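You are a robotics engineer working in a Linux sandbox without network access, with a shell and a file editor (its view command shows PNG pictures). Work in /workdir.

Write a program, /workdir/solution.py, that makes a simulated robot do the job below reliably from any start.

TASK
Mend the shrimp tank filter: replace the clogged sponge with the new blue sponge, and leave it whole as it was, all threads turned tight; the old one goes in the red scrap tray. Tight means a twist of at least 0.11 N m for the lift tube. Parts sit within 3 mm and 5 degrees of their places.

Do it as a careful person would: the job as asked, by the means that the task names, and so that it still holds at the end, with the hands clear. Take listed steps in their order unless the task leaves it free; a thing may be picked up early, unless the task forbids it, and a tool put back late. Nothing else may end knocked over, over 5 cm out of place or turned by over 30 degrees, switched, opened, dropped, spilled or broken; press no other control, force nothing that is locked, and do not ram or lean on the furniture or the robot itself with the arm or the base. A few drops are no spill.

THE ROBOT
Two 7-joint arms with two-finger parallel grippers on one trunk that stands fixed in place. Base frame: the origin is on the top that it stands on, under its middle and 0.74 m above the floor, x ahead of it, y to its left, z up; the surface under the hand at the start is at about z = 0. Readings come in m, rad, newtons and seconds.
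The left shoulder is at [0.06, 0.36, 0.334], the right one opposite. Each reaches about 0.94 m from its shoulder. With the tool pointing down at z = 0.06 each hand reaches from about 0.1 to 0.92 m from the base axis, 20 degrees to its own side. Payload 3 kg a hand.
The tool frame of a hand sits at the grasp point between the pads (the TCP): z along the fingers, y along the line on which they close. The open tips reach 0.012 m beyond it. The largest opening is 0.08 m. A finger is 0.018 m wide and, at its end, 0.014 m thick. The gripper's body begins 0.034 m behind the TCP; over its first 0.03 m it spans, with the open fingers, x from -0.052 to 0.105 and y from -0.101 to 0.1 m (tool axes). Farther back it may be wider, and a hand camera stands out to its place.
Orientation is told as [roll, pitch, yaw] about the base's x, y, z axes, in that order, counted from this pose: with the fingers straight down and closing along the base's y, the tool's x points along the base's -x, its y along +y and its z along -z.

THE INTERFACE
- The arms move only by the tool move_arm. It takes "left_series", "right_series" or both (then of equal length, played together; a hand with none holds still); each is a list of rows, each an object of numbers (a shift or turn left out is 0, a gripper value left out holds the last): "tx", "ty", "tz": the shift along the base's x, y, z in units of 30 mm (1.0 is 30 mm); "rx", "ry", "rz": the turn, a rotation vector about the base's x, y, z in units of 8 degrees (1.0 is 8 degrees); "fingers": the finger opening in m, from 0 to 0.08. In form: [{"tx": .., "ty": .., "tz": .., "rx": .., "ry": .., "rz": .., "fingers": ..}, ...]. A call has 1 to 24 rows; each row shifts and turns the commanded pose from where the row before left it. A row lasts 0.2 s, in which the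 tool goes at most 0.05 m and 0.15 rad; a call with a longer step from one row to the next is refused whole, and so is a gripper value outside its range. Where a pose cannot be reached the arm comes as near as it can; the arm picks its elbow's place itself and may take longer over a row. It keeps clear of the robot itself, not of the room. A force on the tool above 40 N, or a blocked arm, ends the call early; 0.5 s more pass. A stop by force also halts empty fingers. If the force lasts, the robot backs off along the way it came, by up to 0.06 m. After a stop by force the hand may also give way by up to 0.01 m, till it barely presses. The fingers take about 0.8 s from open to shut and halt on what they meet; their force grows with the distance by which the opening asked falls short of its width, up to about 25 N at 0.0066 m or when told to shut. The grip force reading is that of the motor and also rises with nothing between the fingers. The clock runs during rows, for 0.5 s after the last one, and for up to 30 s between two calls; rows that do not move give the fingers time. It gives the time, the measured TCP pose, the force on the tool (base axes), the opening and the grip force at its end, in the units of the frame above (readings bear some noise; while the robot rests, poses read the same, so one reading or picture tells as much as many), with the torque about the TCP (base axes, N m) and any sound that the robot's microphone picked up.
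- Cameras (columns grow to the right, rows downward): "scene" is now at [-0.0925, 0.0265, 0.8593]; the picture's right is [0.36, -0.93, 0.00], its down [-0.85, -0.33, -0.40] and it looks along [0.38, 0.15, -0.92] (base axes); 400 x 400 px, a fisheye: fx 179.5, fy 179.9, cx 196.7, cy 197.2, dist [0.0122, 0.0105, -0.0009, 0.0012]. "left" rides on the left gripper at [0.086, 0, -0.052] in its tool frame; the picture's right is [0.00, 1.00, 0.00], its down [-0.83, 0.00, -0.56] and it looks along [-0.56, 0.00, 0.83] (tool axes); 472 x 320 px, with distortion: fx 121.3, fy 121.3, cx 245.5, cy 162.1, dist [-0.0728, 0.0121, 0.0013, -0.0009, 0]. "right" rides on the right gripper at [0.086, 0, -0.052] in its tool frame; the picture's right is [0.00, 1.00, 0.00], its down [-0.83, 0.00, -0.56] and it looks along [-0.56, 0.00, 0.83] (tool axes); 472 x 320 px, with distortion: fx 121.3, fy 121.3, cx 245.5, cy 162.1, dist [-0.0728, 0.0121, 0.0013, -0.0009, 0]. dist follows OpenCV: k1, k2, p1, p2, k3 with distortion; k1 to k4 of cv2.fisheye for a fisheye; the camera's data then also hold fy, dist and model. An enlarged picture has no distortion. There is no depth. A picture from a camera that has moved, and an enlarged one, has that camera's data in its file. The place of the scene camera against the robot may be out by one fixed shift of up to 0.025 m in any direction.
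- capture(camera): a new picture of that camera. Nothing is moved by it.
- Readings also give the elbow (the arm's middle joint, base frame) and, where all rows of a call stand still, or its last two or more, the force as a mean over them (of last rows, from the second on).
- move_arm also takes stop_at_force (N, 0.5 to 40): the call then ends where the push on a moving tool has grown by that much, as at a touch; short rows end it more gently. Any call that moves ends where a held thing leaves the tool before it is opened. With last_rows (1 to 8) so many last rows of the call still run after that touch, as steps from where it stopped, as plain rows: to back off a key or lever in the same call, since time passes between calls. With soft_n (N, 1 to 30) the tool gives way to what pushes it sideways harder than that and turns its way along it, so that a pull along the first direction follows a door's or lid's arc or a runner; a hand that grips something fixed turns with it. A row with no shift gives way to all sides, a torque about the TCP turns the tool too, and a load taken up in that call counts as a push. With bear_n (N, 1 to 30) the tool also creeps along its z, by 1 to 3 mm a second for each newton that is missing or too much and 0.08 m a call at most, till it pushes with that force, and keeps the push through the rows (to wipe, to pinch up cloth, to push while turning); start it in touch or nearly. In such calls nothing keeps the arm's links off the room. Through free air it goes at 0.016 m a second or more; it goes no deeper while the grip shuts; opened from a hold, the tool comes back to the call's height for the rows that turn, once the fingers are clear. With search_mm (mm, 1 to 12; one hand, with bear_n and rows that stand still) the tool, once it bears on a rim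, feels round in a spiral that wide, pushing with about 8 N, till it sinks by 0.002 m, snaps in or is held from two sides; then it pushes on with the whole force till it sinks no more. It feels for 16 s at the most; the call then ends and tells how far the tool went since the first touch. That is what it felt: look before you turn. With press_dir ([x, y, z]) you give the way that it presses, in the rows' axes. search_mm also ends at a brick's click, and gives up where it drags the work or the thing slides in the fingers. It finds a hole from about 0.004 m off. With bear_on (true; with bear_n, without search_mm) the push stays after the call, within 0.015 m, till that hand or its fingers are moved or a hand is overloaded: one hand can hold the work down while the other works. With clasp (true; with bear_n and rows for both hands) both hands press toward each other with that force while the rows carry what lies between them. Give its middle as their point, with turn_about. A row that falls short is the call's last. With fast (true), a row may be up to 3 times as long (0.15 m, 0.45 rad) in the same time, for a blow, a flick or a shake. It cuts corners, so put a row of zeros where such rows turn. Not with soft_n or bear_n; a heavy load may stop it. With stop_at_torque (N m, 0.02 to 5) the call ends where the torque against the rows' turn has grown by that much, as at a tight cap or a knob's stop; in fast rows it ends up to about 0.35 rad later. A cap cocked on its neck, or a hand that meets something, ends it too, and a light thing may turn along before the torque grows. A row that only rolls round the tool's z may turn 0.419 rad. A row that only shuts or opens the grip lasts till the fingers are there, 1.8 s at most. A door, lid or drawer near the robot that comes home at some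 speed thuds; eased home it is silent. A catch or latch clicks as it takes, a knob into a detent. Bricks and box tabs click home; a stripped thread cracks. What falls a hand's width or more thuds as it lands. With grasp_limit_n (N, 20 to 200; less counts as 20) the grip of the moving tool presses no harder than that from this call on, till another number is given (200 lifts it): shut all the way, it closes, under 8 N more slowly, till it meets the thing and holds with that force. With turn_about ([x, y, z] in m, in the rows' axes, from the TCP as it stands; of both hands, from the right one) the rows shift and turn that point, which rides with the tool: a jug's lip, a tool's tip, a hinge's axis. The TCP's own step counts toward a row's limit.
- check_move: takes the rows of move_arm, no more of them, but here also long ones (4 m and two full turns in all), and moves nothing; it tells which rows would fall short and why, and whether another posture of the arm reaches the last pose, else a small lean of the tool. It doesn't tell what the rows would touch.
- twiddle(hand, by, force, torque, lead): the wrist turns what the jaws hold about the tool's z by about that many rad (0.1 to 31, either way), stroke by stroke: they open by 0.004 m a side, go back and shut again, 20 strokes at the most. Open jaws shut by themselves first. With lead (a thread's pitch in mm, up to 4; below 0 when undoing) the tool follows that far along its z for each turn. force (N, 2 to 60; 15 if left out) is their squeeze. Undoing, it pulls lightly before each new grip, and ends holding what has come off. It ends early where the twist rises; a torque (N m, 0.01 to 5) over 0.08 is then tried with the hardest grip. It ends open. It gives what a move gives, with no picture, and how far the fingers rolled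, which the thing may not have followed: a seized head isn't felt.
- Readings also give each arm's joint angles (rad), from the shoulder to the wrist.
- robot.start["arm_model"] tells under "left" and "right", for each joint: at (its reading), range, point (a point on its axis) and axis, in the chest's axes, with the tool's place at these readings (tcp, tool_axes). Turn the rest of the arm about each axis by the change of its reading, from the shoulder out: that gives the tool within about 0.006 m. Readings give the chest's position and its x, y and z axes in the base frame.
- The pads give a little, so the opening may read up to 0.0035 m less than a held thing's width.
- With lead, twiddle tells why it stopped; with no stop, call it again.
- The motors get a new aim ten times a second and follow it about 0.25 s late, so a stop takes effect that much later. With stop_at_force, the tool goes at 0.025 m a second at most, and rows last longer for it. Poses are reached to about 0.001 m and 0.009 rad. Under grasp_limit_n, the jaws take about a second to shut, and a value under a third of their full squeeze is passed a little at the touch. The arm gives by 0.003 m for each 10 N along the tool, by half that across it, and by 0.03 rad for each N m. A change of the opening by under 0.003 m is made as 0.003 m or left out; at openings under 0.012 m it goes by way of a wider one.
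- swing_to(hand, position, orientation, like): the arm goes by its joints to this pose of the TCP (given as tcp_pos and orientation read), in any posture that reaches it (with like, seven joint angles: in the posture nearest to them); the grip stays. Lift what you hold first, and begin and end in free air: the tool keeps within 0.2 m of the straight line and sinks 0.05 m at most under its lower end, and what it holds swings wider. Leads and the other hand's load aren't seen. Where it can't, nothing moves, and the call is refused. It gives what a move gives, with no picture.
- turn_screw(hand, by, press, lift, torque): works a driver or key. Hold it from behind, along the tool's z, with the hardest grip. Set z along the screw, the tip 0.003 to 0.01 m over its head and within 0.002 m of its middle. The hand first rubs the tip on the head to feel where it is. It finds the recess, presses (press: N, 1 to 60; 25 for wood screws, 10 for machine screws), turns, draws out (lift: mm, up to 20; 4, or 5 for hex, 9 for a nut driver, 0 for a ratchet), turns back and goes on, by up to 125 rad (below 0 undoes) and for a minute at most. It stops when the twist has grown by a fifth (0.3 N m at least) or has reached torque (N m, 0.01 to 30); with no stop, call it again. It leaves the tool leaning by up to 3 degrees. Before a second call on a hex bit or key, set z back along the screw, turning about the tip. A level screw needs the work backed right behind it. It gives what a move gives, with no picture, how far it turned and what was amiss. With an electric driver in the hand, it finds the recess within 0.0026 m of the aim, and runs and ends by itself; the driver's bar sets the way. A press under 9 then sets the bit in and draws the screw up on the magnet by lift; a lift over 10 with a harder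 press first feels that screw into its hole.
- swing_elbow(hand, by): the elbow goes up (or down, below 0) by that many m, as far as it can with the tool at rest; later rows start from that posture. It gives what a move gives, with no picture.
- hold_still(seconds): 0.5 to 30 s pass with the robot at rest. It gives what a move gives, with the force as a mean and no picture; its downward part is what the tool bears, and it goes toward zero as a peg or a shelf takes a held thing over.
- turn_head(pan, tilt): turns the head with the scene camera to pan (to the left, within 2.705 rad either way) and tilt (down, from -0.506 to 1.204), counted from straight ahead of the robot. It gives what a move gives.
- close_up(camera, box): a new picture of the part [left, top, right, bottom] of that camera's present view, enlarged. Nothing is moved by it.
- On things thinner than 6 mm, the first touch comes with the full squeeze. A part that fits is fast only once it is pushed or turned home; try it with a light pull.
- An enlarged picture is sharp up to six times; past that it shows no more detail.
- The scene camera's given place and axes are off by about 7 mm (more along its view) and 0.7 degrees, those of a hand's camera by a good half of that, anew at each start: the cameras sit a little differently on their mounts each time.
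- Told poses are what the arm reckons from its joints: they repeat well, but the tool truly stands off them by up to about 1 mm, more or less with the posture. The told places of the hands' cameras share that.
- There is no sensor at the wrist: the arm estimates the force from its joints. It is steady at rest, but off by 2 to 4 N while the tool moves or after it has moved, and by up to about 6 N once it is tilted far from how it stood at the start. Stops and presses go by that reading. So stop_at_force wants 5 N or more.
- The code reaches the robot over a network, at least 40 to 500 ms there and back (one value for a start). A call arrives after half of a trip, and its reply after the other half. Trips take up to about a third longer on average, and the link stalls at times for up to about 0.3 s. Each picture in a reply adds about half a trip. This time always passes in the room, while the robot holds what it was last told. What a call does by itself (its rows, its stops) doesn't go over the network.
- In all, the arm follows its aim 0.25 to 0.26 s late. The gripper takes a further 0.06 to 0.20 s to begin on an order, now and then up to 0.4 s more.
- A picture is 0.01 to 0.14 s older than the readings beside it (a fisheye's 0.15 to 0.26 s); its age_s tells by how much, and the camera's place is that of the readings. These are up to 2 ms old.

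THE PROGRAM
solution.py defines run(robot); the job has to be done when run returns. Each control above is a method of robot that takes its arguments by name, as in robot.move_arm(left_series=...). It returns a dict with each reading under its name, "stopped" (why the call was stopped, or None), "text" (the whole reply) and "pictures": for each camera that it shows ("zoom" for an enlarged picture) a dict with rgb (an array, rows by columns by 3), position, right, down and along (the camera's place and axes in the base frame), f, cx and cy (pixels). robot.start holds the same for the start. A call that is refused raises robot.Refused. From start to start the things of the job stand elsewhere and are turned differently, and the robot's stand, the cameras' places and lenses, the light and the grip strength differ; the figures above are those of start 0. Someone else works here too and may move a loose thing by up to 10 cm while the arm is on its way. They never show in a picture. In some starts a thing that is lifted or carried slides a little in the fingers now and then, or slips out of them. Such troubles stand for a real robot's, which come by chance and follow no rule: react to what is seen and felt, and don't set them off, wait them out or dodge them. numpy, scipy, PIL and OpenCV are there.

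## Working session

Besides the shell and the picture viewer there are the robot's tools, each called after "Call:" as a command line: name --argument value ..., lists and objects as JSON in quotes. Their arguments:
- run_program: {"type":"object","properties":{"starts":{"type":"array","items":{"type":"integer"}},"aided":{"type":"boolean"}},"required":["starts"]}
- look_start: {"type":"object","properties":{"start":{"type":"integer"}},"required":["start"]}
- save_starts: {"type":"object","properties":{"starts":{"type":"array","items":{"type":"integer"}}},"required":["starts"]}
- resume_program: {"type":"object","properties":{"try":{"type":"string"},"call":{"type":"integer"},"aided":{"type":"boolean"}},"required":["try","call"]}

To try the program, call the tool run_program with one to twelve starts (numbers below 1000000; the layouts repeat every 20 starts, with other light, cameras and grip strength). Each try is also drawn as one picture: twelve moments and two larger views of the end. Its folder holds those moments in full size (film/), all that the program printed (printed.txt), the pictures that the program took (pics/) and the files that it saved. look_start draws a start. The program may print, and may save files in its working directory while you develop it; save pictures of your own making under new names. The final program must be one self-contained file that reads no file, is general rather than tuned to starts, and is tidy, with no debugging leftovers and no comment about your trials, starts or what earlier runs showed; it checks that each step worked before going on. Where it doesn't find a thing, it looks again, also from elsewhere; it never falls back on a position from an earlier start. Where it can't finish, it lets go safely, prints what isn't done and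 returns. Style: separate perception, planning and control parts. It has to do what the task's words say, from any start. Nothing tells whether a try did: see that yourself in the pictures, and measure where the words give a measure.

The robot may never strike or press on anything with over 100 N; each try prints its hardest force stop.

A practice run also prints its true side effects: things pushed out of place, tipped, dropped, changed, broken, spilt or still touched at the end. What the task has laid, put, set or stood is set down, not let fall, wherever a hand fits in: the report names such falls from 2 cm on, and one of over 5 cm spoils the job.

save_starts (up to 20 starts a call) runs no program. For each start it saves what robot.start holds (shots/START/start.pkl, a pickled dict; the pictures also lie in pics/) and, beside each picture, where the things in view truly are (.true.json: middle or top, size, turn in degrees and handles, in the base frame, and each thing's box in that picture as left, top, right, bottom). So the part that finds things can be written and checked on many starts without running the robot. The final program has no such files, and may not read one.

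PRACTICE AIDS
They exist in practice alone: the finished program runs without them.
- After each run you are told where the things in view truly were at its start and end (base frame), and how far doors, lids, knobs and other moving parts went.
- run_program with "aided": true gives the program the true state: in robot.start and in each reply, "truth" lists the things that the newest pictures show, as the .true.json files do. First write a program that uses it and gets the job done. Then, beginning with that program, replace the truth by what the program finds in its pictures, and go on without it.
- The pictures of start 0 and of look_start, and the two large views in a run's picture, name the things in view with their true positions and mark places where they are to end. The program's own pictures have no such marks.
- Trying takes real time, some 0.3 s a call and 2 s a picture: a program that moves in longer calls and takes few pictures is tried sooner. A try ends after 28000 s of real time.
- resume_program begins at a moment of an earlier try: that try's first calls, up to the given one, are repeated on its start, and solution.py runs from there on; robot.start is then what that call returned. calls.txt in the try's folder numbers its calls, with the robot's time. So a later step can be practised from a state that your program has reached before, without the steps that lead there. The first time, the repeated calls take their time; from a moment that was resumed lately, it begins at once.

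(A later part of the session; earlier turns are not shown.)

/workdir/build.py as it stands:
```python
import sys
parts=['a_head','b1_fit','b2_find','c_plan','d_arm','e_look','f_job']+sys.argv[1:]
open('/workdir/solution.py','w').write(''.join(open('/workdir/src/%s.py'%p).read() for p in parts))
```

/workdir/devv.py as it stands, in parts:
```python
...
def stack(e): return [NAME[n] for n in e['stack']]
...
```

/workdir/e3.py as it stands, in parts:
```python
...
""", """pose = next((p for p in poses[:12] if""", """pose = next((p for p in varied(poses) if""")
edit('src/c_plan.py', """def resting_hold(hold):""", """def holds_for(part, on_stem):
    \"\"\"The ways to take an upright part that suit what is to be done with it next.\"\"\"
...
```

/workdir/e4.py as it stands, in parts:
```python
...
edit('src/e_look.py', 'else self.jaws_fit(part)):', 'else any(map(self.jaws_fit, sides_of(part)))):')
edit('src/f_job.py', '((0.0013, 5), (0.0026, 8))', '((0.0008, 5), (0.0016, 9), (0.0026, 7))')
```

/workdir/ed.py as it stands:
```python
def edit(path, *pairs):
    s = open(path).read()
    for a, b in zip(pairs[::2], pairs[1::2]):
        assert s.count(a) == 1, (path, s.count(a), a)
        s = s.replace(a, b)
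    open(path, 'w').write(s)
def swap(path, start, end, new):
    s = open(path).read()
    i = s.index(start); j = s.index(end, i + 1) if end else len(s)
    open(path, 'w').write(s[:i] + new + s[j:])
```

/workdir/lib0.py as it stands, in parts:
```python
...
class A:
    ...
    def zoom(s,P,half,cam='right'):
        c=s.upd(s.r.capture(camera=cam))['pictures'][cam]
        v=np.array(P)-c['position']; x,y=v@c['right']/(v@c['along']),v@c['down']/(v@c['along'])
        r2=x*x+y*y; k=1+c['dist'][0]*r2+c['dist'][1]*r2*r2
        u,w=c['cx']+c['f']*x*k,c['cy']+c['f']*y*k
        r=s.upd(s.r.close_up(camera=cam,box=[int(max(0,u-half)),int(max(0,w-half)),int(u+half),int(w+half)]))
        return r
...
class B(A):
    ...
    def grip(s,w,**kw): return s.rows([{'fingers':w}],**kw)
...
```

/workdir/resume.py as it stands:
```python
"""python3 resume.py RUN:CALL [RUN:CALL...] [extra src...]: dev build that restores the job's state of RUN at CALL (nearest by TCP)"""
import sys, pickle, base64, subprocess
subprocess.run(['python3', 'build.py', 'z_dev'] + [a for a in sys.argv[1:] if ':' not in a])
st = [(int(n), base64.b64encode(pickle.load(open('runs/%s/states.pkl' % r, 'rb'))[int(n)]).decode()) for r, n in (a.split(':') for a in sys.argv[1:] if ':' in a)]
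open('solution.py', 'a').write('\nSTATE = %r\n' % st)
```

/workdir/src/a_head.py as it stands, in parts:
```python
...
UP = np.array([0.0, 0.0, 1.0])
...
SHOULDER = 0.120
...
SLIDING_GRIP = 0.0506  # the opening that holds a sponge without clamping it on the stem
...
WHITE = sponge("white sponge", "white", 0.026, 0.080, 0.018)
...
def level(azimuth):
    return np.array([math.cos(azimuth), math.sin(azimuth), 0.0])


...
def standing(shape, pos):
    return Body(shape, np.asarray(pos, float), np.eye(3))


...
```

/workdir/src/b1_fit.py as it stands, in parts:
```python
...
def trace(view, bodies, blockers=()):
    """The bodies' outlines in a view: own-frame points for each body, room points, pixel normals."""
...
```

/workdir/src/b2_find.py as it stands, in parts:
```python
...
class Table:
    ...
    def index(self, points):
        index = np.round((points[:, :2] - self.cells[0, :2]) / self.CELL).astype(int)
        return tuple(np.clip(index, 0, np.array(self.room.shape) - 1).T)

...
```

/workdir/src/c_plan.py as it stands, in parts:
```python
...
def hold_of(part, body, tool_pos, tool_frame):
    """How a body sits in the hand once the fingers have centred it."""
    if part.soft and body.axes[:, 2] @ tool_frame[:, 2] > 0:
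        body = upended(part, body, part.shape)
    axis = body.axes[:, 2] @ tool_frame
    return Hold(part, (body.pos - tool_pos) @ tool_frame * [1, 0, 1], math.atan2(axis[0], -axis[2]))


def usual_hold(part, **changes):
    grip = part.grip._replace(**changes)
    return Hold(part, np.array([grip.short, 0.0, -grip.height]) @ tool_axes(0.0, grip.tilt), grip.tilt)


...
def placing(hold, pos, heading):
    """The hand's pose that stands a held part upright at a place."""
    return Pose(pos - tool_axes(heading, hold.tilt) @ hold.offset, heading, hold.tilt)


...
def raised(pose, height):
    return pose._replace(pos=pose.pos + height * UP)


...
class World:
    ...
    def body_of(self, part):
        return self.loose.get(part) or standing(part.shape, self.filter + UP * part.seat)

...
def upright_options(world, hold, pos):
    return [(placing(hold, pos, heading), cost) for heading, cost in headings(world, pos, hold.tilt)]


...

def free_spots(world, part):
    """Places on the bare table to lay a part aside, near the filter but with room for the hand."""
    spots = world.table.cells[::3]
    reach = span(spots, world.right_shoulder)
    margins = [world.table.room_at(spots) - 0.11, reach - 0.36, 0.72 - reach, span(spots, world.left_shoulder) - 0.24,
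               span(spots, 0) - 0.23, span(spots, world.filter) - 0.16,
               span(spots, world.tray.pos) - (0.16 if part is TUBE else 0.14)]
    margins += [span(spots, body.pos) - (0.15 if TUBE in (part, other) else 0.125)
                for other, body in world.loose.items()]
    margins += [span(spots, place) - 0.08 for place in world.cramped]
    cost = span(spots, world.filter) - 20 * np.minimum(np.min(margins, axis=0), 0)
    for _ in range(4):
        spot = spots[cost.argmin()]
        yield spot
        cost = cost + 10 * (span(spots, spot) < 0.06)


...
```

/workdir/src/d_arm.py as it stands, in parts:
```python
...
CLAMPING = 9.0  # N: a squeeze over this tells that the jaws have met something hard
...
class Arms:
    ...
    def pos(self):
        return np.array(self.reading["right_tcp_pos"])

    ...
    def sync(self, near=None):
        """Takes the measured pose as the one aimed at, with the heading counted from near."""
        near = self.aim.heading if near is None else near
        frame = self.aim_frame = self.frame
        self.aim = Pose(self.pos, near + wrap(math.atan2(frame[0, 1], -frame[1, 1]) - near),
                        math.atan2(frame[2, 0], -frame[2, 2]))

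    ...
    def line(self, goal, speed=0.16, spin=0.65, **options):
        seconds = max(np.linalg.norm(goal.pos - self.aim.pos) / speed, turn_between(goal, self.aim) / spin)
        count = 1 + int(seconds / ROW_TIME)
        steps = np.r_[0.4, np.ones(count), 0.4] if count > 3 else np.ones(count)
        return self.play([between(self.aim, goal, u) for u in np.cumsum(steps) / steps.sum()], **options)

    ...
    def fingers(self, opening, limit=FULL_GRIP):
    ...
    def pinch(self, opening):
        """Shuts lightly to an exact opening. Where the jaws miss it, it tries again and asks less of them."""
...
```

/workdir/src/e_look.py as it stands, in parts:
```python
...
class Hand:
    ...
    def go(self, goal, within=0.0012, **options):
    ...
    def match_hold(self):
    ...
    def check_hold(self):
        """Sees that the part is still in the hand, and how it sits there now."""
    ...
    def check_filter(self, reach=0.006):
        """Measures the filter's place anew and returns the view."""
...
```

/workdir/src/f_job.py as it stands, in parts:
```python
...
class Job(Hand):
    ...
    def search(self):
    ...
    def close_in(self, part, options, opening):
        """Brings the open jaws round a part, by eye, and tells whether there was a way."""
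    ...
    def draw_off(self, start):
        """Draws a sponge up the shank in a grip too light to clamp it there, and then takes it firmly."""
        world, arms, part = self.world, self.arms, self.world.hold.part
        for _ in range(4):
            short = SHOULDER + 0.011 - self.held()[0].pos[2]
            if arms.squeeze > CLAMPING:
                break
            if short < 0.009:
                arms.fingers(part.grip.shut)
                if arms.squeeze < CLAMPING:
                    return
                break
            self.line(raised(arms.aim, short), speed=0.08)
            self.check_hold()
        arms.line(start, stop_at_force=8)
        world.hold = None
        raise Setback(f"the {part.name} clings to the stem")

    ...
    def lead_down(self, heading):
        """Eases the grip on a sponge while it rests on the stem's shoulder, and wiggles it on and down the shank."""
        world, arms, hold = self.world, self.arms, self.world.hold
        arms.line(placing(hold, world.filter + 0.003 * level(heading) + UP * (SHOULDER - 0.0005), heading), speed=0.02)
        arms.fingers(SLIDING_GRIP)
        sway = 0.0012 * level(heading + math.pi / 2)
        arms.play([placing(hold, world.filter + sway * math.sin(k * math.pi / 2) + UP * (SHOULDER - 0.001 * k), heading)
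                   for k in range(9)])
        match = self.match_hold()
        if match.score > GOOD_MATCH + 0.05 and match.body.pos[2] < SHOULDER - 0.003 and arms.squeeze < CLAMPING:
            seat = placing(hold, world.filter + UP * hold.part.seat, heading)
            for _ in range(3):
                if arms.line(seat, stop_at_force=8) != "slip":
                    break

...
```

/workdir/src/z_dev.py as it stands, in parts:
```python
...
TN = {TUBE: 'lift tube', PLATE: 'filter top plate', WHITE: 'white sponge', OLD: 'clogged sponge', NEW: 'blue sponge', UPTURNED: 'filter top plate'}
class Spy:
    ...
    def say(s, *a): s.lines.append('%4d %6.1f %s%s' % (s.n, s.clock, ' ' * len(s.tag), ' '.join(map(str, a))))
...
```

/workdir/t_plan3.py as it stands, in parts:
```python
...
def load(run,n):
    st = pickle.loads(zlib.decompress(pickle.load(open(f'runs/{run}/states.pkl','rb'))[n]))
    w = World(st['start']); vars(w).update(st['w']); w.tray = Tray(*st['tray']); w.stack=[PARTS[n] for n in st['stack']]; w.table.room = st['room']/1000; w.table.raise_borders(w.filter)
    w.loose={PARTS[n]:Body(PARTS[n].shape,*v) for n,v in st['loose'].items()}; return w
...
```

Call:
run_program --starts '[82,84]' --aided true

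```text
start 82: the program ran to its end; ended at 756 s after 566 calls; force stops 0; side effects: none; picture: runs/045_start82/film.png
truly, at the start (base frame, m): sponge filter foot middle [0.234, 0.142, 0.068], turned -55.0 degrees; filter stone basket middle [0.234, 0.142, 0.032], turned -55.0 degrees; blue sponge middle [0.373, 0.008, 0.018], turned 37.0 degrees; white sponge middle [0.234, 0.142, 0.093], turned -55.0 degrees; filter top plate middle [0.234, 0.142, 0.114], turned -55.0 degrees; lift tube middle [0.234, 0.142, 0.157], turned -55.0 degrees; clogged sponge middle [0.234, 0.142, 0.062], turned -55.0 degrees; filter scrap top [0.517, -0.101, 0.004], turned -53.0 degrees; sponge filter leaflet middle [0.458, 0.272, 0.133], turned -38.0 degrees; red scrap tray middle [0.517, -0.101, 0.015], turned -53.0 degrees
truly, at the end (base frame, m): sponge filter foot middle [0.231, 0.14, 0.068], turned -51.0 degrees; filter stone basket middle [0.231, 0.141, 0.032], turned -51.0 degrees; blue sponge middle [0.231, 0.141, 0.062], turned -98.0 degrees; white sponge middle [0.231, 0.141, 0.093], turned -46.0 degrees; filter top plate middle [0.231, 0.141, 0.114], turned -49.0 degrees; lift tube middle [0.231, 0.14, 0.157], turned -126.0 degrees; clogged sponge middle [0.527, -0.115, 0.022], turned -93.0 degrees; filter scrap top [0.517, -0.101, 0.004], turned -53.0 degrees; sponge filter leaflet middle [0.458, 0.272, 0.133], turned -38.0 degrees; red scrap tray middle [0.517, -0.101, 0.015], turned -53.0 degrees
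undone [] | park@303:the white sponge has slipped from th

start 84: the program ran to its end; ended at 679 s after 529 calls; force stops 0; side effects: none; picture: runs/045_start84/film.png
truly, at the start (base frame, m): sponge filter foot middle [0.293, 0.216, 0.068], turned -38.0 degrees; filter stone basket middle [0.293, 0.216, 0.032], turned -38.0 degrees; blue sponge middle [0.533, 0.074, 0.018], turned -41.0 degrees; white sponge middle [0.293, 0.216, 0.093], turned -38.0 degrees; filter top plate middle [0.293, 0.216, 0.114], turned -38.0 degrees; lift tube middle [0.293, 0.216, 0.157], turned -38.0 degrees; clogged sponge middle [0.293, 0.216, 0.062], turned -38.0 degrees; filter scrap top [0.6, -0.061, 0.004], turned -61.0 degrees; sponge filter leaflet middle [0.52, 0.353, 0.133], turned -42.0 degrees; red scrap tray middle [0.6, -0.061, 0.015], turned -61.0 degrees
truly, at the end (base frame, m): sponge filter foot middle [0.289, 0.214, 0.068], turned -34.0 degrees; filter stone basket middle [0.289, 0.214, 0.032], turned -34.0 degrees; blue sponge middle [0.289, 0.214, 0.062], turned 108.0 degrees; white sponge middle [0.29, 0.214, 0.093], turned -29.0 degrees; filter top plate middle [0.29, 0.214, 0.114], turned -26.0 degrees; lift tube middle [0.289, 0.214, 0.157], turned -73.0 degrees; clogged sponge middle [0.597, -0.059, 0.022], turned -50.0 degrees; filter scrap top [0.6, -0.061, 0.004], turned -61.0 degrees; sponge filter leaflet middle [0.52, 0.353, 0.133], turned -42.0 degrees; red scrap tray middle [0.6, -0.061, 0.015], turned -61.0 degrees
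undone [] | take@347:something has been moved
```

```bash
cd /workdir && python3 build.py && cmp solution.py solution_041.py && for s in 82 84; do awk '/== take white/&&!d{p=1} /== scrap/{p=0;d=1} p' runs/045_start$s/trace.txt | grep -v 'match_filter\|check_filter\|approach' | sed "s/{'fingers': //; s/}\]//; s/ sponge//" | cut -c1-135 | head -62; echo; done
```

```text
 155  200.9 == take white 
 165  215.9  JAW [0.0506 0.05 4.0 stopped
 166  217.5  JAW None 0.05 3.8 
 168  219.5    fit_held 0.91 lean 1.0 
 168  219.5   check_hold white d[ 0.3  0.  -6. ] tilt 45.0 op 0.0496 f2.3 err [ 0.1 -0.5  0.3] tilt 0/0
 169  221.0   STOP move_arm {} stopped in row 1 (right hand): the held thing left the tool; the comma [0.2363, 0.1399, 0.1488] [-1.3, 0
 170  222.6   JAW None 0.0462 1.3 
 173  224.3   fit_held 0.86 lean 4.3 
 173  224.3  check_hold white d[ -0.7   0.  -10.5] tilt 45.0 op 0.0462 f1.2 err [-0.6  0.3  1. ] tilt 0/5
 175  225.7   fit_held 0.87 lean 4.1 
 175  225.7  check_hold white d[ -1.1   0.  -11. ] tilt 45.0 op 0.0462 f1.8 err [-0.5 -0.1  0.3] tilt 0/5
 177  227.2   fit_held 0.87 lean 4.1 
 177  227.2  check_hold white d[ -1.    0.  -10.7] tilt 45.0 op 0.0462 f1.7 err [-0.5 -0.   0.5] tilt 0/5
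 177  227.2 == park white
 183  236.7   fit_held 0.87 lean 3.7 
 183  236.7  check_hold white d[ -0.7   0.  -11. ] tilt 45.0 op 0.0462 f1.4 err [-0.6  0.2 -0.3] tilt 0/5
 190  246.5  match_part white score 0.91 err [ 0.1  0.8 -0. ] tilt 0/0
 190  246.5 == take clogged 
 201  264.7  JAW [0.0506 0.05 5.7 stopped
 202  266.2  JAW None 0.05 5.7 
 204  268.9  STOP move_arm {} stopped in row 1 (right hand): the held thing left the tool; the comma [0.2357, 0.1398, 0.0649] [-1.5, 4.
 205  270.5  JAW None 0.0496 2.3 
 207  273.4  STOP move_arm {} stopped in row 1 (right hand): the held thing left the tool; the comma [0.2357, 0.1398, 0.0648] [-1.6, 3.
 208  274.9  JAW None 0.0496 0.9 
 210  277.9  STOP move_arm {} stopped in row 1 (right hand): the held thing left the tool; the comma [0.2357, 0.1398, 0.0647] [-1.6, 3.
 211  279.4  JAW None 0.051 1.1 
 213  281.8    fit_held 0.89 lean 0.5 
 213  281.8   check_hold clogged d[-0.4  0.  -4.2] tilt 44.6 op 0.0510 f1.1 err [-0.4  0.2 -0.2] tilt 0/1
 214  283.5   STOP move_arm {} stopped in row 1 (right hand): the held thing left the tool; the comma [0.2355, 0.1398, 0.1516] [-1.5, 2
 215  285.1   JAW None 0.0456 2.7 
 217  286.4   fit_held 0.87 lean 0.3 
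 217  286.4  check_hold clogged d[ 0.   0.  -9.8] tilt 44.6 op 0.0456 f3.5 err [ 0.2  0.4 -0.3] tilt 0/0
 219  287.9   fit_held 0.86 lean 0.5 
 219  287.9  check_hold clogged d[ 0.4  0.  -9.5] tilt 44.6 op 0.0456 f2.8 err [-0.2  0.5  0.5] tilt 0/0
 221  289.4   fit_held 0.85 lean 0.8 
 221  289.4  check_hold clogged d[ 0.5  0.  -9.1] tilt 44.6 op 0.0456 f2.8 err [-0.2  0.5  0.6] tilt 0/0

 157  192.1 == take white 
 168  207.8  JAW [0.0506 0.0497 23.4 stopped
 169  209.3  JAW None 0.0497 23.7 
 171  211.8  STOP move_arm {} stopped in row 1 (right hand): the held thing left the tool; the comma [0.2961, 0.2126, 0.0982] [-0.5, 1.
 172  213.4  JAW None 0.0502 7.1 
 174  215.7  STOP move_arm {} stopped in row 1 (right hand): the held thing left the tool; the comma [0.2961, 0.2126, 0.0982] [-0.6, 1.
 175  217.2  JAW None 0.0502 7.0 
 177  219.6  STOP move_arm {} stopped in row 1 (right hand): the held thing left the tool; the comma [0.2962, 0.2125, 0.0983] [-0.7, 0.
 178  221.1  JAW None 0.0497 22.1 
 180  223.6  STOP move_arm {} stopped in row 1 (right hand): the held thing left the tool; the comma [0.2962, 0.2126, 0.0983] [-0.9, 0.
 181  225.2  JAW None 0.0502 2.9 
 183  227.1    fit_held 0.93 lean 1.1 
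 183  227.1   check_hold white d[ 0.8  0.  -7.4] tilt 44.8 op 0.0497 f1.1 err [ 0.5 -0.1  0.9] tilt 0/1
 184  228.5   STOP move_arm {} stopped in row 1 (right hand): the held thing left the tool; the comma [0.2962, 0.2125, 0.1492] [-2.5, 0
 185  230.1   JAW None 0.0402 9.3 
 189  232.7   fit_held 0.91 lean 1.0 
 189  232.7  check_hold white d[  0.2   0.  -10.2] tilt 44.8 op 0.0462 f2.0 err [ 1.  -0.2 -0.4] tilt 0/2
 191  234.0   fit_held 0.91 lean 1.0 
 191  234.0  check_hold white d[ 0.1  0.  -9.6] tilt 44.8 op 0.0462 f0.7 err [ 1.1 -0.3  0.3] tilt 0/2
 191  234.0 == park white
 197  241.8   fit_held 0.87 lean 0.5 
 197  241.8  check_hold white d[ -0.    0.  -10.2] tilt 44.8 op 0.0462 f1.3 err [ 0.3 -1.1  0.1] tilt 0/2
 204  251.1  match_part white score 0.95 err [ 0.2 -0.6  0. ] tilt 0/0
 204  251.1 == take clogged 
 215  267.4  JAW [0.0506 0.0502 8.3 stopped
 216  269.0  JAW None 0.05 8.1 
 218  271.4  STOP move_arm {} stopped in row 1 (right hand): the held thing left the tool; the comma [0.2966, 0.2123, 0.0656] [-2.0, 1.
 219  272.9  JAW None 0.0502 6.3 
 221  275.2  STOP move_arm {} stopped in row 1 (right hand): the held thing left the tool; the comma [0.2966, 0.2124, 0.0658] [-2.2, 1.
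 222  276.8  JAW None 0.0502 5.1 
 224  279.2  STOP move_arm {} stopped in row 1 (right hand): the held thing left the tool; the comma [0.2966, 0.2123, 0.0658] [-2.6, 0.
 225  280.8  JAW None 0.0497 22.1 
 227  283.2  STOP move_arm {} stopped in row 1 (right hand): the held thing left the tool; the comma [0.2967, 0.2124, 0.0658] [-2.6, 0.
 228  284.7  JAW None 0.0502 2.5 
 230  287.1    fit_held 0.89 lean 1.0 
 230  287.1   check_hold clogged d[ 0.2  0.  -7.9] tilt 45.1 op 0.0502 f2.4 err [ 0.8 -0.8  0.6] tilt 0/0
 231  288.5   STOP move_arm {} stopped in row 1 (right hand): the held thing left the tool; the comma [0.2963, 0.2121, 0.1523] [-1.4, 0
 232  290.0   JAW None 0.0448 2.3 
 235  291.6   fit_held 0.92 lean 2.0 
 235  291.6  check_hold clogged d[  1.3   0.  -11.6] tilt 45.1 op 0.0467 f2.4 err [ 1.  -0.8 -0.1] tilt 0/2
 237  292.9   fit_held 0.90 lean 0.7 
 237  292.9  check_hold clogged d[  1.6   0.  -10.7] tilt 45.1 op 0.0467 f1.6 err [ 0.9 -0.7  0.9] tilt 0/2
 238  292.9   fit_held 0.91 lean 1.0 
 238  292.9  check_hold clogged d[  1.6   0.  -11. ] tilt 45.1 op 0.0467 f1.6 err [ 0.9 -0.7  0.6] tilt 0/2
```

```bash
cd /workdir && python3 - <<'E'
import glob,cv2,numpy as np,os,json
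rows=[]
for s,spans in ((82,((196,219),(228,258),(267,293),(302,332))),(84,((245,267),(275,301),(308,330),(338,368))),(83,((229,254),))):
    for a,b in spans:
        f=[x for x in sorted(glob.glob(f'runs/041_start{s}/pics/*zoom.png')) if a<int(os.path.basename(x)[:3])<b][:5]
        ims=[]
        for x in f:
            z=json.load(open(x[:-3]+'json'))['position'][2]
            t=cv2.resize(cv2.imread(x),(190,129),interpolation=cv2.INTER_AREA); cv2.putText(t,'%d:%s z%.0f'%(s,os.path.basename(x)[:3],1000*z),(3,14),0,0.45,(0,0,255),1); ims.append(t)
        while len(ims)<5: ims.append(np.zeros((129,190,3),'u1'))
        rows.append(np.hstack(ims))
cv2.imwrite('wides.png',np.vstack(rows))
E
```

```text
(no output)
```

View /workdir/wides.png

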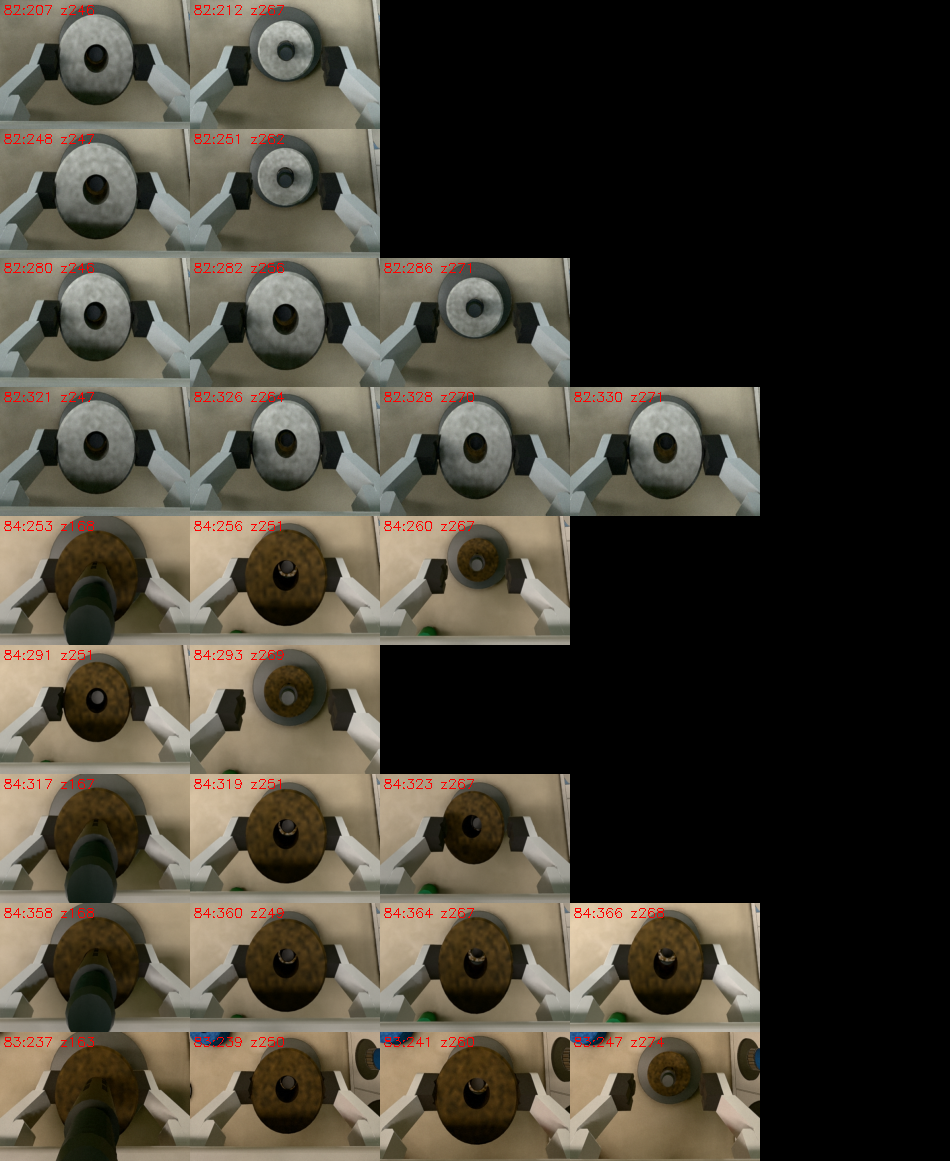

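```bash
cd /workdir
cat > src/x_exp.py <<'E'


def PREPARE(spy, job):
    w, a = job.world, job.arms
    part = WHITE
    body = w.body_of(part)
    job.close_in(part, upright_options(w, usual_hold(part), body.pos), 0.08)
    start = a.aim
    def slide():
        m = job.match_hold(); t = spy.t(TN[part])
        return 1000 * (t[2] - part.height / 2 + part.grip.height - a.pos[2])
    def call(rows, **k):
        a.reading = spy.move_arm(right_series=rows, **k); first = a.opening, a.squeeze, bool(a.reading['stopped'])
        a.reading = spy.hold_still(seconds=0.8); a.sync()
        return first
    def limited(o):
        a.limit = 20
        return call([{'fingers': o}], grasp_limit_n=20)
    ways = dict(A=lambda: call([{'fingers': 0.046}]),
                B=lambda: call([{'fingers': 0.046, 'tz': 0.02}] + [{'tz': 0.02}] * 3),
                C=lambda: call([{'fingers': o, 'tz': 0.01} for o in (0.0495, 0.049, 0.0485, 0.048, 0.0475, 0.047, 0.0465, 0.046)]),
                D=lambda: call([{'fingers': 0.043}]),
                E=lambda: limited(0.046))
    out = {k: [] for k in ways}
    for trial in range(8):
        for name, way in ways.items():
            try:
                a.pinch(SLIDING_GRIP)
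                w.hold = usual_hold(part)
                for _ in range(3):
                    if a.line(raised(start, SHOULDER + 0.011 - part.seat), speed=0.08) != 'slip': break
                s0, o0 = slide(), a.opening
                o, f, st = way()
                s1 = slide()
                out[name].append('%.0f>%.0f(%.1f,%.1f%s)' % (s0, s1, 1000 * o, 1000 * a.opening, '*' * st))
            except Setback as e:
                out[name].append('x')
            w.hold = None
            a.fingers(0.08); a.sync(); job.line(raised(start, 0.05)); job.check_filter()
            start = placing(usual_hold(part), w.filter + UP * part.seat, start.heading)
            job.go(raised(start, 0.05)); job.go(start, within=0.0008)
    for k, v in out.items(): spy.say('EXP', k, ' '.join(v))
    raise RuntimeError('end')
E
python3 resume.py 045_start82:155 045_start84:157 x_exp
```

```text
(no output)
```

Call:
resume_program --try "045_start82" --call 155 --aided true

```text
start 82: the program ran to its end; ended at 1282 s after 841 calls; force stops 2, the hardest at 40 N; side effects: none; picture: runs/046_start82/film.png
truly, at the start (base frame, m): sponge filter foot middle [0.234, 0.142, 0.068], turned -55.0 degrees; filter stone basket middle [0.234, 0.142, 0.032], turned -55.0 degrees; blue sponge middle [0.373, 0.008, 0.018], turned 37.0 degrees; white sponge middle [0.234, 0.142, 0.093], turned -55.0 degrees; filter top plate middle [0.234, 0.142, 0.114], turned -55.0 degrees; lift tube middle [0.234, 0.142, 0.157], turned -55.0 degrees; clogged sponge middle [0.234, 0.142, 0.062], turned -55.0 degrees; filter scrap top [0.517, -0.101, 0.004], turned -53.0 degrees; sponge filter leaflet middle [0.458, 0.272, 0.133], turned -38.0 degrees; red scrap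 tray middle [0.517, -0.101, 0.015], turned -53.0 degrees
truly, at the end (base frame, m): sponge filter foot middle [0.238, 0.132, 0.068], turned -56.0 degrees; filter stone basket middle [0.239, 0.132, 0.032], turned -55.0 degrees; blue sponge middle [0.373, 0.008, 0.018], turned 37.0 degrees; white sponge middle [0.238, 0.132, 0.093], turned -49.0 degrees; filter top plate middle [0.351, -0.121, 0.008], turned -86.0 degrees; lift tube middle [0.229, -0.03, 0.035], turned 164.0 degrees; clogged sponge middle [0.238, 0.132, 0.062], turned 40.0 degrees; filter scrap top [0.517, -0.101, 0.004], turned -53.0 degrees; sponge filter leaflet middle [0.458, 0.272, 0.133], turned -38.0 degrees; red scrap tray middle [0.517, -0.101, 0.015], turned -53.0 degrees
undone ['the clogged sponge is not in the scrap tray', 'the blue sponge is not in its place', 'the top plate is not in its place', 'the lift tube is not in its place', 'the lift tube is not tightened over the new sponge'] | CRASH ack (most recent call last):
  File "so
```

```bash
cd /workdir && grep -h EXP runs/046_start82/trace.txt | cut -c13- ; tail -3 runs/046_start82/trace.txt | cut -c1-200
```

```text
 EXP A -51>-51(46.2,46.2) -44>-51(46.6,46.6) -1>-10(44.2,44.5*) -1>-10(46.2,42.2*) -1>-11(46.6,46.2*) -2>-3(44.5,44.5) -1>-51(43.5,50.3) -2>-11(43.9,46.6*)
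 EXP B -3>-12(46.6,45.9*) -2>-11(45.2,45.2) -1>-2(44.9,44.2*) -51>-53(46.2,46.2) -2>-12(46.2,46.2) -4>-52(55.4,45.6*) -4>-10(43.5,45.6*) -1>-11(46.2,46.2)
 EXP C -1>-54(45.9,45.9) -3>-13(39.8,46.2*) -1>-3(49.6,49.3*) -2>-13(45.6,45.2) -3>-12(41.5,49.0*) -1>-13(46.2,46.6) -2>-13(46.2,46.2) -2>-4(49.0,49.3*)
 EXP D -3>-5(41.1,41.1) -3>-10(39.4,43.5*) -2>-51(40.5,42.8*) -2>-10(40.5,43.5*) -1>-10(43.2,42.5*) -3>-10(41.5,35.4*) -1>-10(40.1,42.2*) -5>-10(35.7,43.5*)
 EXP E -2>-3(44.5,44.5*) -1>-4(45.9,45.9*) -2>-4(45.9,45.9*) 5>4(45.2,45.2*) -14>-13(49.6,49.6) -2>-3(45.2,45.2*) -9>-10(45.6,45.9*) -5>-5(45.9,45.9*)
    raise RuntimeError('end')
RuntimeError: end
```

```bash
cd /workdir
grep -v 'left the tool' runs/046_start82/trace.txt | grep -B3 -A2 'STOP' | cut -c1-190 | head -24
python3 - <<'E'
s=open('/workdir/src/x_exp.py').read()
i=s.index("    def call(")
s=s[:i]+'''    def pinch(limit):
        asked, log = SLIDING_GRIP, []
        for tolerance in np.linspace(0.0007, 0.002, 12):
            a.fingers(asked, limit)
            error = a.opening - SLIDING_GRIP
            log.append('%.1f/%.0f' % (1000 * a.opening, a.squeeze))
            if abs(error) < tolerance and a.squeeze < CLAMPING / 2: break
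            asked -= np.clip(error, -0.0002, 0.0002)
            a.fingers(SLIDING_GRIP + 0.016, limit)
        return '%dx%s' % (len(log), log[-1])
    out = {200: [], 22: []}
    for trial in range(12):
        for limit in out:
            p = pinch(limit)
            w.hold = usual_hold(part)
            for _ in range(3):
                if a.line(raised(start, SHOULDER + 0.011 - part.seat), speed=0.08) != 'slip': break
            s0 = slide()
            a.fingers(0.046, 22)
            out[limit].append('%s:%.0f>%.0f(%.1f)' % (p, s0, slide(), 1000 * a.opening))
            w.hold = None
            a.fingers(0.08); a.sync(); job.line(raised(start, 0.05)); job.check_filter()
            start = placing(usual_hold(part), w.filter + UP * part.seat, start.heading)
            job.go(raised(start, 0.05)); job.go(start, within=0.0008)
    for k, v in out.items(): spy.say('EXP', k, ' '.join(v))
    raise RuntimeError('end')
'''
open('/workdir/src/x_exp.py','w').write(s)
E
python3 resume.py 045_start82:155 045_start84:157 x_exp
```

```text
(no output)
```

Call:
resume_program --try "045_start84" --call 157 --aided true

```text
start 84: the program ran to its end; ended at 807 s after 522 calls; force stops 0; side effects: none; picture: runs/047_start84/film.png
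truly, at the start (base frame, m): sponge filter foot middle [0.293, 0.216, 0.068], turned -38.0 degrees; filter stone basket middle [0.293, 0.216, 0.032], turned -38.0 degrees; blue sponge middle [0.533, 0.074, 0.018], turned -41.0 degrees; white sponge middle [0.293, 0.216, 0.093], turned -38.0 degrees; filter top plate middle [0.293, 0.216, 0.114], turned -38.0 degrees; lift tube middle [0.293, 0.216, 0.157], turned -38.0 degrees; clogged sponge middle [0.293, 0.216, 0.062], turned -38.0 degrees; filter scrap top [0.6, -0.061, 0.004], turned -61.0 degrees; sponge filter leaflet middle [0.52, 0.353, 0.133], turned -42.0 degrees; red scrap tray middle [0.6, -0.061, 0.015], turned -61.0 degrees
truly, at the end (base frame, m): sponge filter foot middle [0.295, 0.215, 0.068], turned -43.0 degrees; filter stone basket middle [0.295, 0.214, 0.032], turned -44.0 degrees; blue sponge middle [0.533, 0.074, 0.018], turned -41.0 degrees; white sponge middle [0.294, 0.214, 0.093], turned 144.0 degrees; filter top plate middle [0.22, 0.075, 0.008], turned -36.0 degrees; lift tube middle [0.369, 0.076, 0.035], turned 178.0 degrees; clogged sponge middle [0.295, 0.214, 0.062], turned -47.0 degrees; filter scrap top [0.6, -0.061, 0.004], turned -61.0 degrees; sponge filter leaflet middle [0.52, 0.353, 0.133], turned -42.0 degrees; red scrap tray middle [0.6, -0.061, 0.015], turned -61.0 degrees
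undone ['the clogged sponge is not in the scrap tray', 'the blue sponge is not in its place', 'the top plate is not in its place', 'the lift tube is not in its place', 'the lift tube is not tightened over the new sponge'] | CRASH ack (most recent call last):
  File "so
```

```bash
cd /workdir && grep -h EXP runs/047_start84/trace.txt | cut -c13- ; python3 build.py
```

```text
 EXP 200 5x50.2/3:-8>-10(45.1) 5x50.2/4:-13>-13(49.1) 5x50.0/4:-11>-51(46.4) 2x50.0/4:-23>-51(45.9) 5x51.3/2:-1>-11(46.2) 4x51.3/2:-1>-11(46.2) 2x50.0/4:-51>-51(45.9) 7x51.3/4:-2>-11(46.2) 3x50.5/2:-1>-11(46.2) 4x51.3/1:-2>-4(44.8) 4x50.2/4:-51>-51(46.2) 3x50.5/3:-2>-3(46.4)
 EXP 22 4x50.2/4:-11>-51(46.4) 2x50.8/2:-0>-11(45.9) 1x50.8/1:-1>-11(45.9) 4x49.7/1:-3>-11(46.2) 5x50.8/3:-1>-11(45.6) 4x50.0/2:-1>-11(45.9) 4x51.3/1:-1>-9(46.4) 2x51.3/2:-1>-11(46.2) 6x51.6/0:-51>-51(45.9) 4x51.3/2:-1>-11(47.0) 3x49.7/4:-51>-51(46.2) 5x51.6/4:-51>-51(45.6)
```

```bash
cd /workdir
cat runs/046_start82/printed.txt | cut -c1-200 | head -5; grep -v 'move_arm$\|close_up$\|hold_still$\|check_move$\|capture$' runs/046_start82/calls.txt | head; grep -c STOP runs/046_start82/trace.txt; grep STOP runs/046_start82/trace.txt | sed 's/.*} //; s/\[.*//' | sed 's/row [0-9]*/row/' | sort | uniq -c; grep 'JAW \[' runs/046_start82/trace.txt | awk '$7>30' | head -8;  grep STOP runs/046_start82/trace.txt | python3 -c "
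import sys,re
for l in sys.stdin:
    v=eval(re.findall(r'\[[^\]]*\]',l)[-1])
    if max(map(abs,v))>7: print(l[:40],l[-60:],end='')"
```

```text
undone ['the clogged sponge is not in the scrap tray', 'the blue sponge is not in its place', 'the top plate is not in its place', 'the lift tube is not in its place', 'the lift tube is not tightened 
  File "so
2 5.6 s swing_to
17 22.3 s swing_to
137
    137 stopped in row (right hand): the held thing left the tool; the comma 
 659  849.0  JAW [{'fingers': 0.0506}] 0.049 36.7 stopped
```

```bash
cd /workdir && python3 - <<'E'
import re
L=open('runs/046_start82/trace.txt').read().splitlines()
prev=None
for i,l in enumerate(L):
    m=re.search(r'JAW \S.*? ([\d.]+) ([\d.]+) ?(stopped)?$',l)
    if m and float(m.group(2))>25: print(l[:110])
import pickle,numpy as np
log=pickle.load(open('runs/046_start82/log.pkl','rb'))
print([ (e['n'],np.round(1000*np.array(e['truth']['white sponge']['centre'])).astype(int).tolist()[2],e['truth']['white sponge']['tilt']) for e in log if e['opening']>0.07 and e['truth']['white sponge']['centre'][2]>0.095])
for l in L:
    if 'JAW None' in l and float(l.split()[4])>0.056: print(l[:100])
E
```

```text
 325  421.8  JAW None 0.0496 39.4 
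 659  849.0  JAW [{'fingers': 0.0506}] 0.049 36.7 stopped
 660  850.5  JAW None 0.049 34.5 
 873 1130.0  JAW None 0.049 32.6 
 962 1241.2  JAW None 0.049 36.9 
[]
 626  808.0  JAW None 0.0564 0.0 
```

```bash
cd /workdir && python3 - <<'E'
from ed import edit
edit('src/c_plan.py',
'''def free_spots(world, part):''',
'''def on_shoulder(world, heading):
    """The pose that rests the held sponge on the stem's shoulder, off the axis so that it cannot slide down."""
    return placing(world.hold, world.filter + 0.003 * level(heading) + UP * (SHOULDER - 0.0005), heading)


def free_spots(world, part):''')
edit('src/f_job.py',
'''        """Draws a sponge up the shank in a grip too light to clamp it there, and then takes it firmly."""''',
'''        """Draws a sponge up the shank in a grip too light to clamp it there, and takes it firmly on the shoulder."""''',
'''            if short < 0.009:
                arms.fingers(part.grip.shut)
                if arms.squeeze < CLAMPING:
                    return
                break
''','''            if short < 0.009:
                drawn = arms.aim
                self.line(on_shoulder(world, drawn.heading), speed=0.02)
                arms.fingers(part.grip.shut)
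                self.line(drawn, speed=0.02)
                if arms.squeeze < CLAMPING:
                    return
                break
''',
'''        arms.line(placing(hold, world.filter + 0.003 * level(heading) + UP * (SHOULDER - 0.0005), heading), speed=0.02)
''','''        arms.line(on_shoulder(world, heading), speed=0.02)
''')
s=open('/workdir/src/x_exp.py').read()
i=s.index("    def pinch(")
s=s[:i]+'''    out = []
    for trial in range(22):
        try:
            a.pinch(SLIDING_GRIP); p = '%.1f/%.1f' % (1000 * a.opening, a.squeeze)
            w.hold = hold_of(part, standing(part.shape, w.filter + UP * part.seat), a.pos, a.frame); w.stack.remove(part)
            seen = []; ch = job.check_hold
            def spying():
                try: ch()
                finally: seen.append('%.0f' % (1000 * (spy.t(TN[part])[2] - part.height / 2 + part.grip.height - a.pos[2])))
            job.check_hold = spying
            try: job.draw_off(a.aim); seen.append('|'); job.check_hold()
            finally: job.check_hold = ch
            res = '(%.1f)' % (1000 * a.opening)
        except Setback as e: res = '!' + str(e)[-8:]
        out.append('%s:%s%s' % (p, ' '.join(seen), res))
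        w.hold = None
        if part not in w.stack: w.stack.append(part)
        a.sync(); job.go(placing(usual_hold(part), w.filter + UP * (SHOULDER + 0.003), start.heading), within=0.0008)
        a.fingers(0.08); a.sync(); job.line(raised(start, 0.05)); job.check_filter()
        if spy.t(TN[part])[2] > 0.1:
            out.append('perched'); job.go(placing(usual_hold(part), spy.t(TN[part]) - UP * part.height / 2, start.heading)); a.fingers(0.046)
            job.go(placing(usual_hold(part), w.filter + UP * (SHOULDER + 0.003), start.heading), within=0.0008); a.fingers(0.08); a.sync()
        start = placing(usual_hold(part), w.filter + UP * part.seat, start.heading)
        job.go(raised(start, 0.05)); job.go(start, within=0.0008)
        spy.say('EXP', out[-1] if out[-1] != 'perched' else out[-2] + ' perched')
    raise RuntimeError('end')
'''
open('/workdir/src/x_exp.py','w').write(s)
E
python3 resume.py 045_start82:155 045_start84:157 x_exp
```

```text
(no output)
```

Call:
resume_program --try "045_start84" --call 157 --aided true

```text
start 84: the program ran to its end; ended at 851 s after 574 calls; force stops 0; side effects: none; picture: runs/048_start84/film.png
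truly, at the start (base frame, m): sponge filter foot middle [0.293, 0.216, 0.068], turned -38.0 degrees; filter stone basket middle [0.293, 0.216, 0.032], turned -38.0 degrees; blue sponge middle [0.533, 0.074, 0.018], turned -41.0 degrees; white sponge middle [0.293, 0.216, 0.093], turned -38.0 degrees; filter top plate middle [0.293, 0.216, 0.114], turned -38.0 degrees; lift tube middle [0.293, 0.216, 0.157], turned -38.0 degrees; clogged sponge middle [0.293, 0.216, 0.062], turned -38.0 degrees; filter scrap top [0.6, -0.061, 0.004], turned -61.0 degrees; sponge filter leaflet middle [0.52, 0.353, 0.133], turned -42.0 degrees; red scrap tray middle [0.6, -0.061, 0.015], turned -61.0 degrees
truly, at the end (base frame, m): sponge filter foot middle [0.291, 0.212, 0.068], turned -45.0 degrees; white sponge middle [0.291, 0.212, 0.093], turned -77.0 degrees; filter top plate middle [0.22, 0.075, 0.008], turned -36.0 degrees; lift tube middle [0.369, 0.076, 0.035], turned 178.0 degrees; clogged sponge middle [0.291, 0.212, 0.062], turned -102.0 degrees; filter scrap top [0.6, -0.061, 0.004], turned -61.0 degrees; sponge filter leaflet middle [0.52, 0.353, 0.133], turned -42.0 degrees; red scrap tray middle [0.6, -0.061, 0.015], turned -61.0 degrees
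undone ['the clogged sponge is not in the scrap tray', 'the blue sponge is not in its place', 'the top plate is not in its place', 'the lift tube is not in its place', 'the lift tube is not tightened over the new sponge'] | CRASH ack (most recent call last):
  File "so
```

```bash
cd /workdir && grep -h EXP runs/048_start84/trace.txt | sed 's/.*EXP//' | tr '\n' ';' ; tail -3 runs/048_start84/trace.txt | cut -c1-200; python3 build.py
```

```text
 50.2/3.2:-5 -6 | -6(46.2); 50.2/3.9:-51!the hand; 51.3/2.2:-2 -2 | -1(45.6); 51.6/1.6:-2 -2 | -1(45.6); 50.5/1.4:-6 | -12(46.4); 51.3/1.4:-0 -1 | 0(45.1); 49.7/3.5:-51 -82 -108 -135!the hand; 51.3/1.8:-1 | -0(46.2); 51.0/1.5:-0 -1 -10 -11 | -11(46.2); 51.8/0.3:-52!the hand; 51.3/1.8:-0 -1 | -0(44.8); 50.2/3.8:-51!the hand; 50.2/3.2:-1 | 0(46.2); 50.5/3.8:-1 -4 | -3(47.3); 50.2/4.4:-1 -1 | -0(46.2); 51.3/1.6:-1 | 0(45.4); 51.6/0.2:-51!the hand; 49.7/4.2:-51!the hand; 51.6/1.9:-0 -1 -10 | -12(46.2); 51.6/0.0:-1 | -10(46.2); 51.0/3.7:-2 | -2(46.2); 50.8/1.2:-1 -1 -1 | -0(46.2);    raise RuntimeError('end')
RuntimeError: end
```

```bash
cd /workdir && python3 - <<'E'
from ed import edit
edit('src/d_arm.py',
'''        for tolerance in np.linspace(0.0007, 0.002, 12):
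            self.fingers(asked)
            error = self.opening - opening
            if abs(error) < tolerance and self.squeeze < CLAMPING / 2:
''','''        for ease in np.linspace(0, 1, 16) ** 2:
            self.fingers(asked)
            error = self.opening - opening
            if abs(error) < 0.0008 + 0.0012 * ease and self.squeeze < 3.0 + 2.0 * ease:
''')
E
python3 build.py && awk 'length>120' solution.py | wc -l && python3 -c "import solution" && grep -n "dev\|spy\|open(\|STATE" solution.py | head
```

```text
0
```

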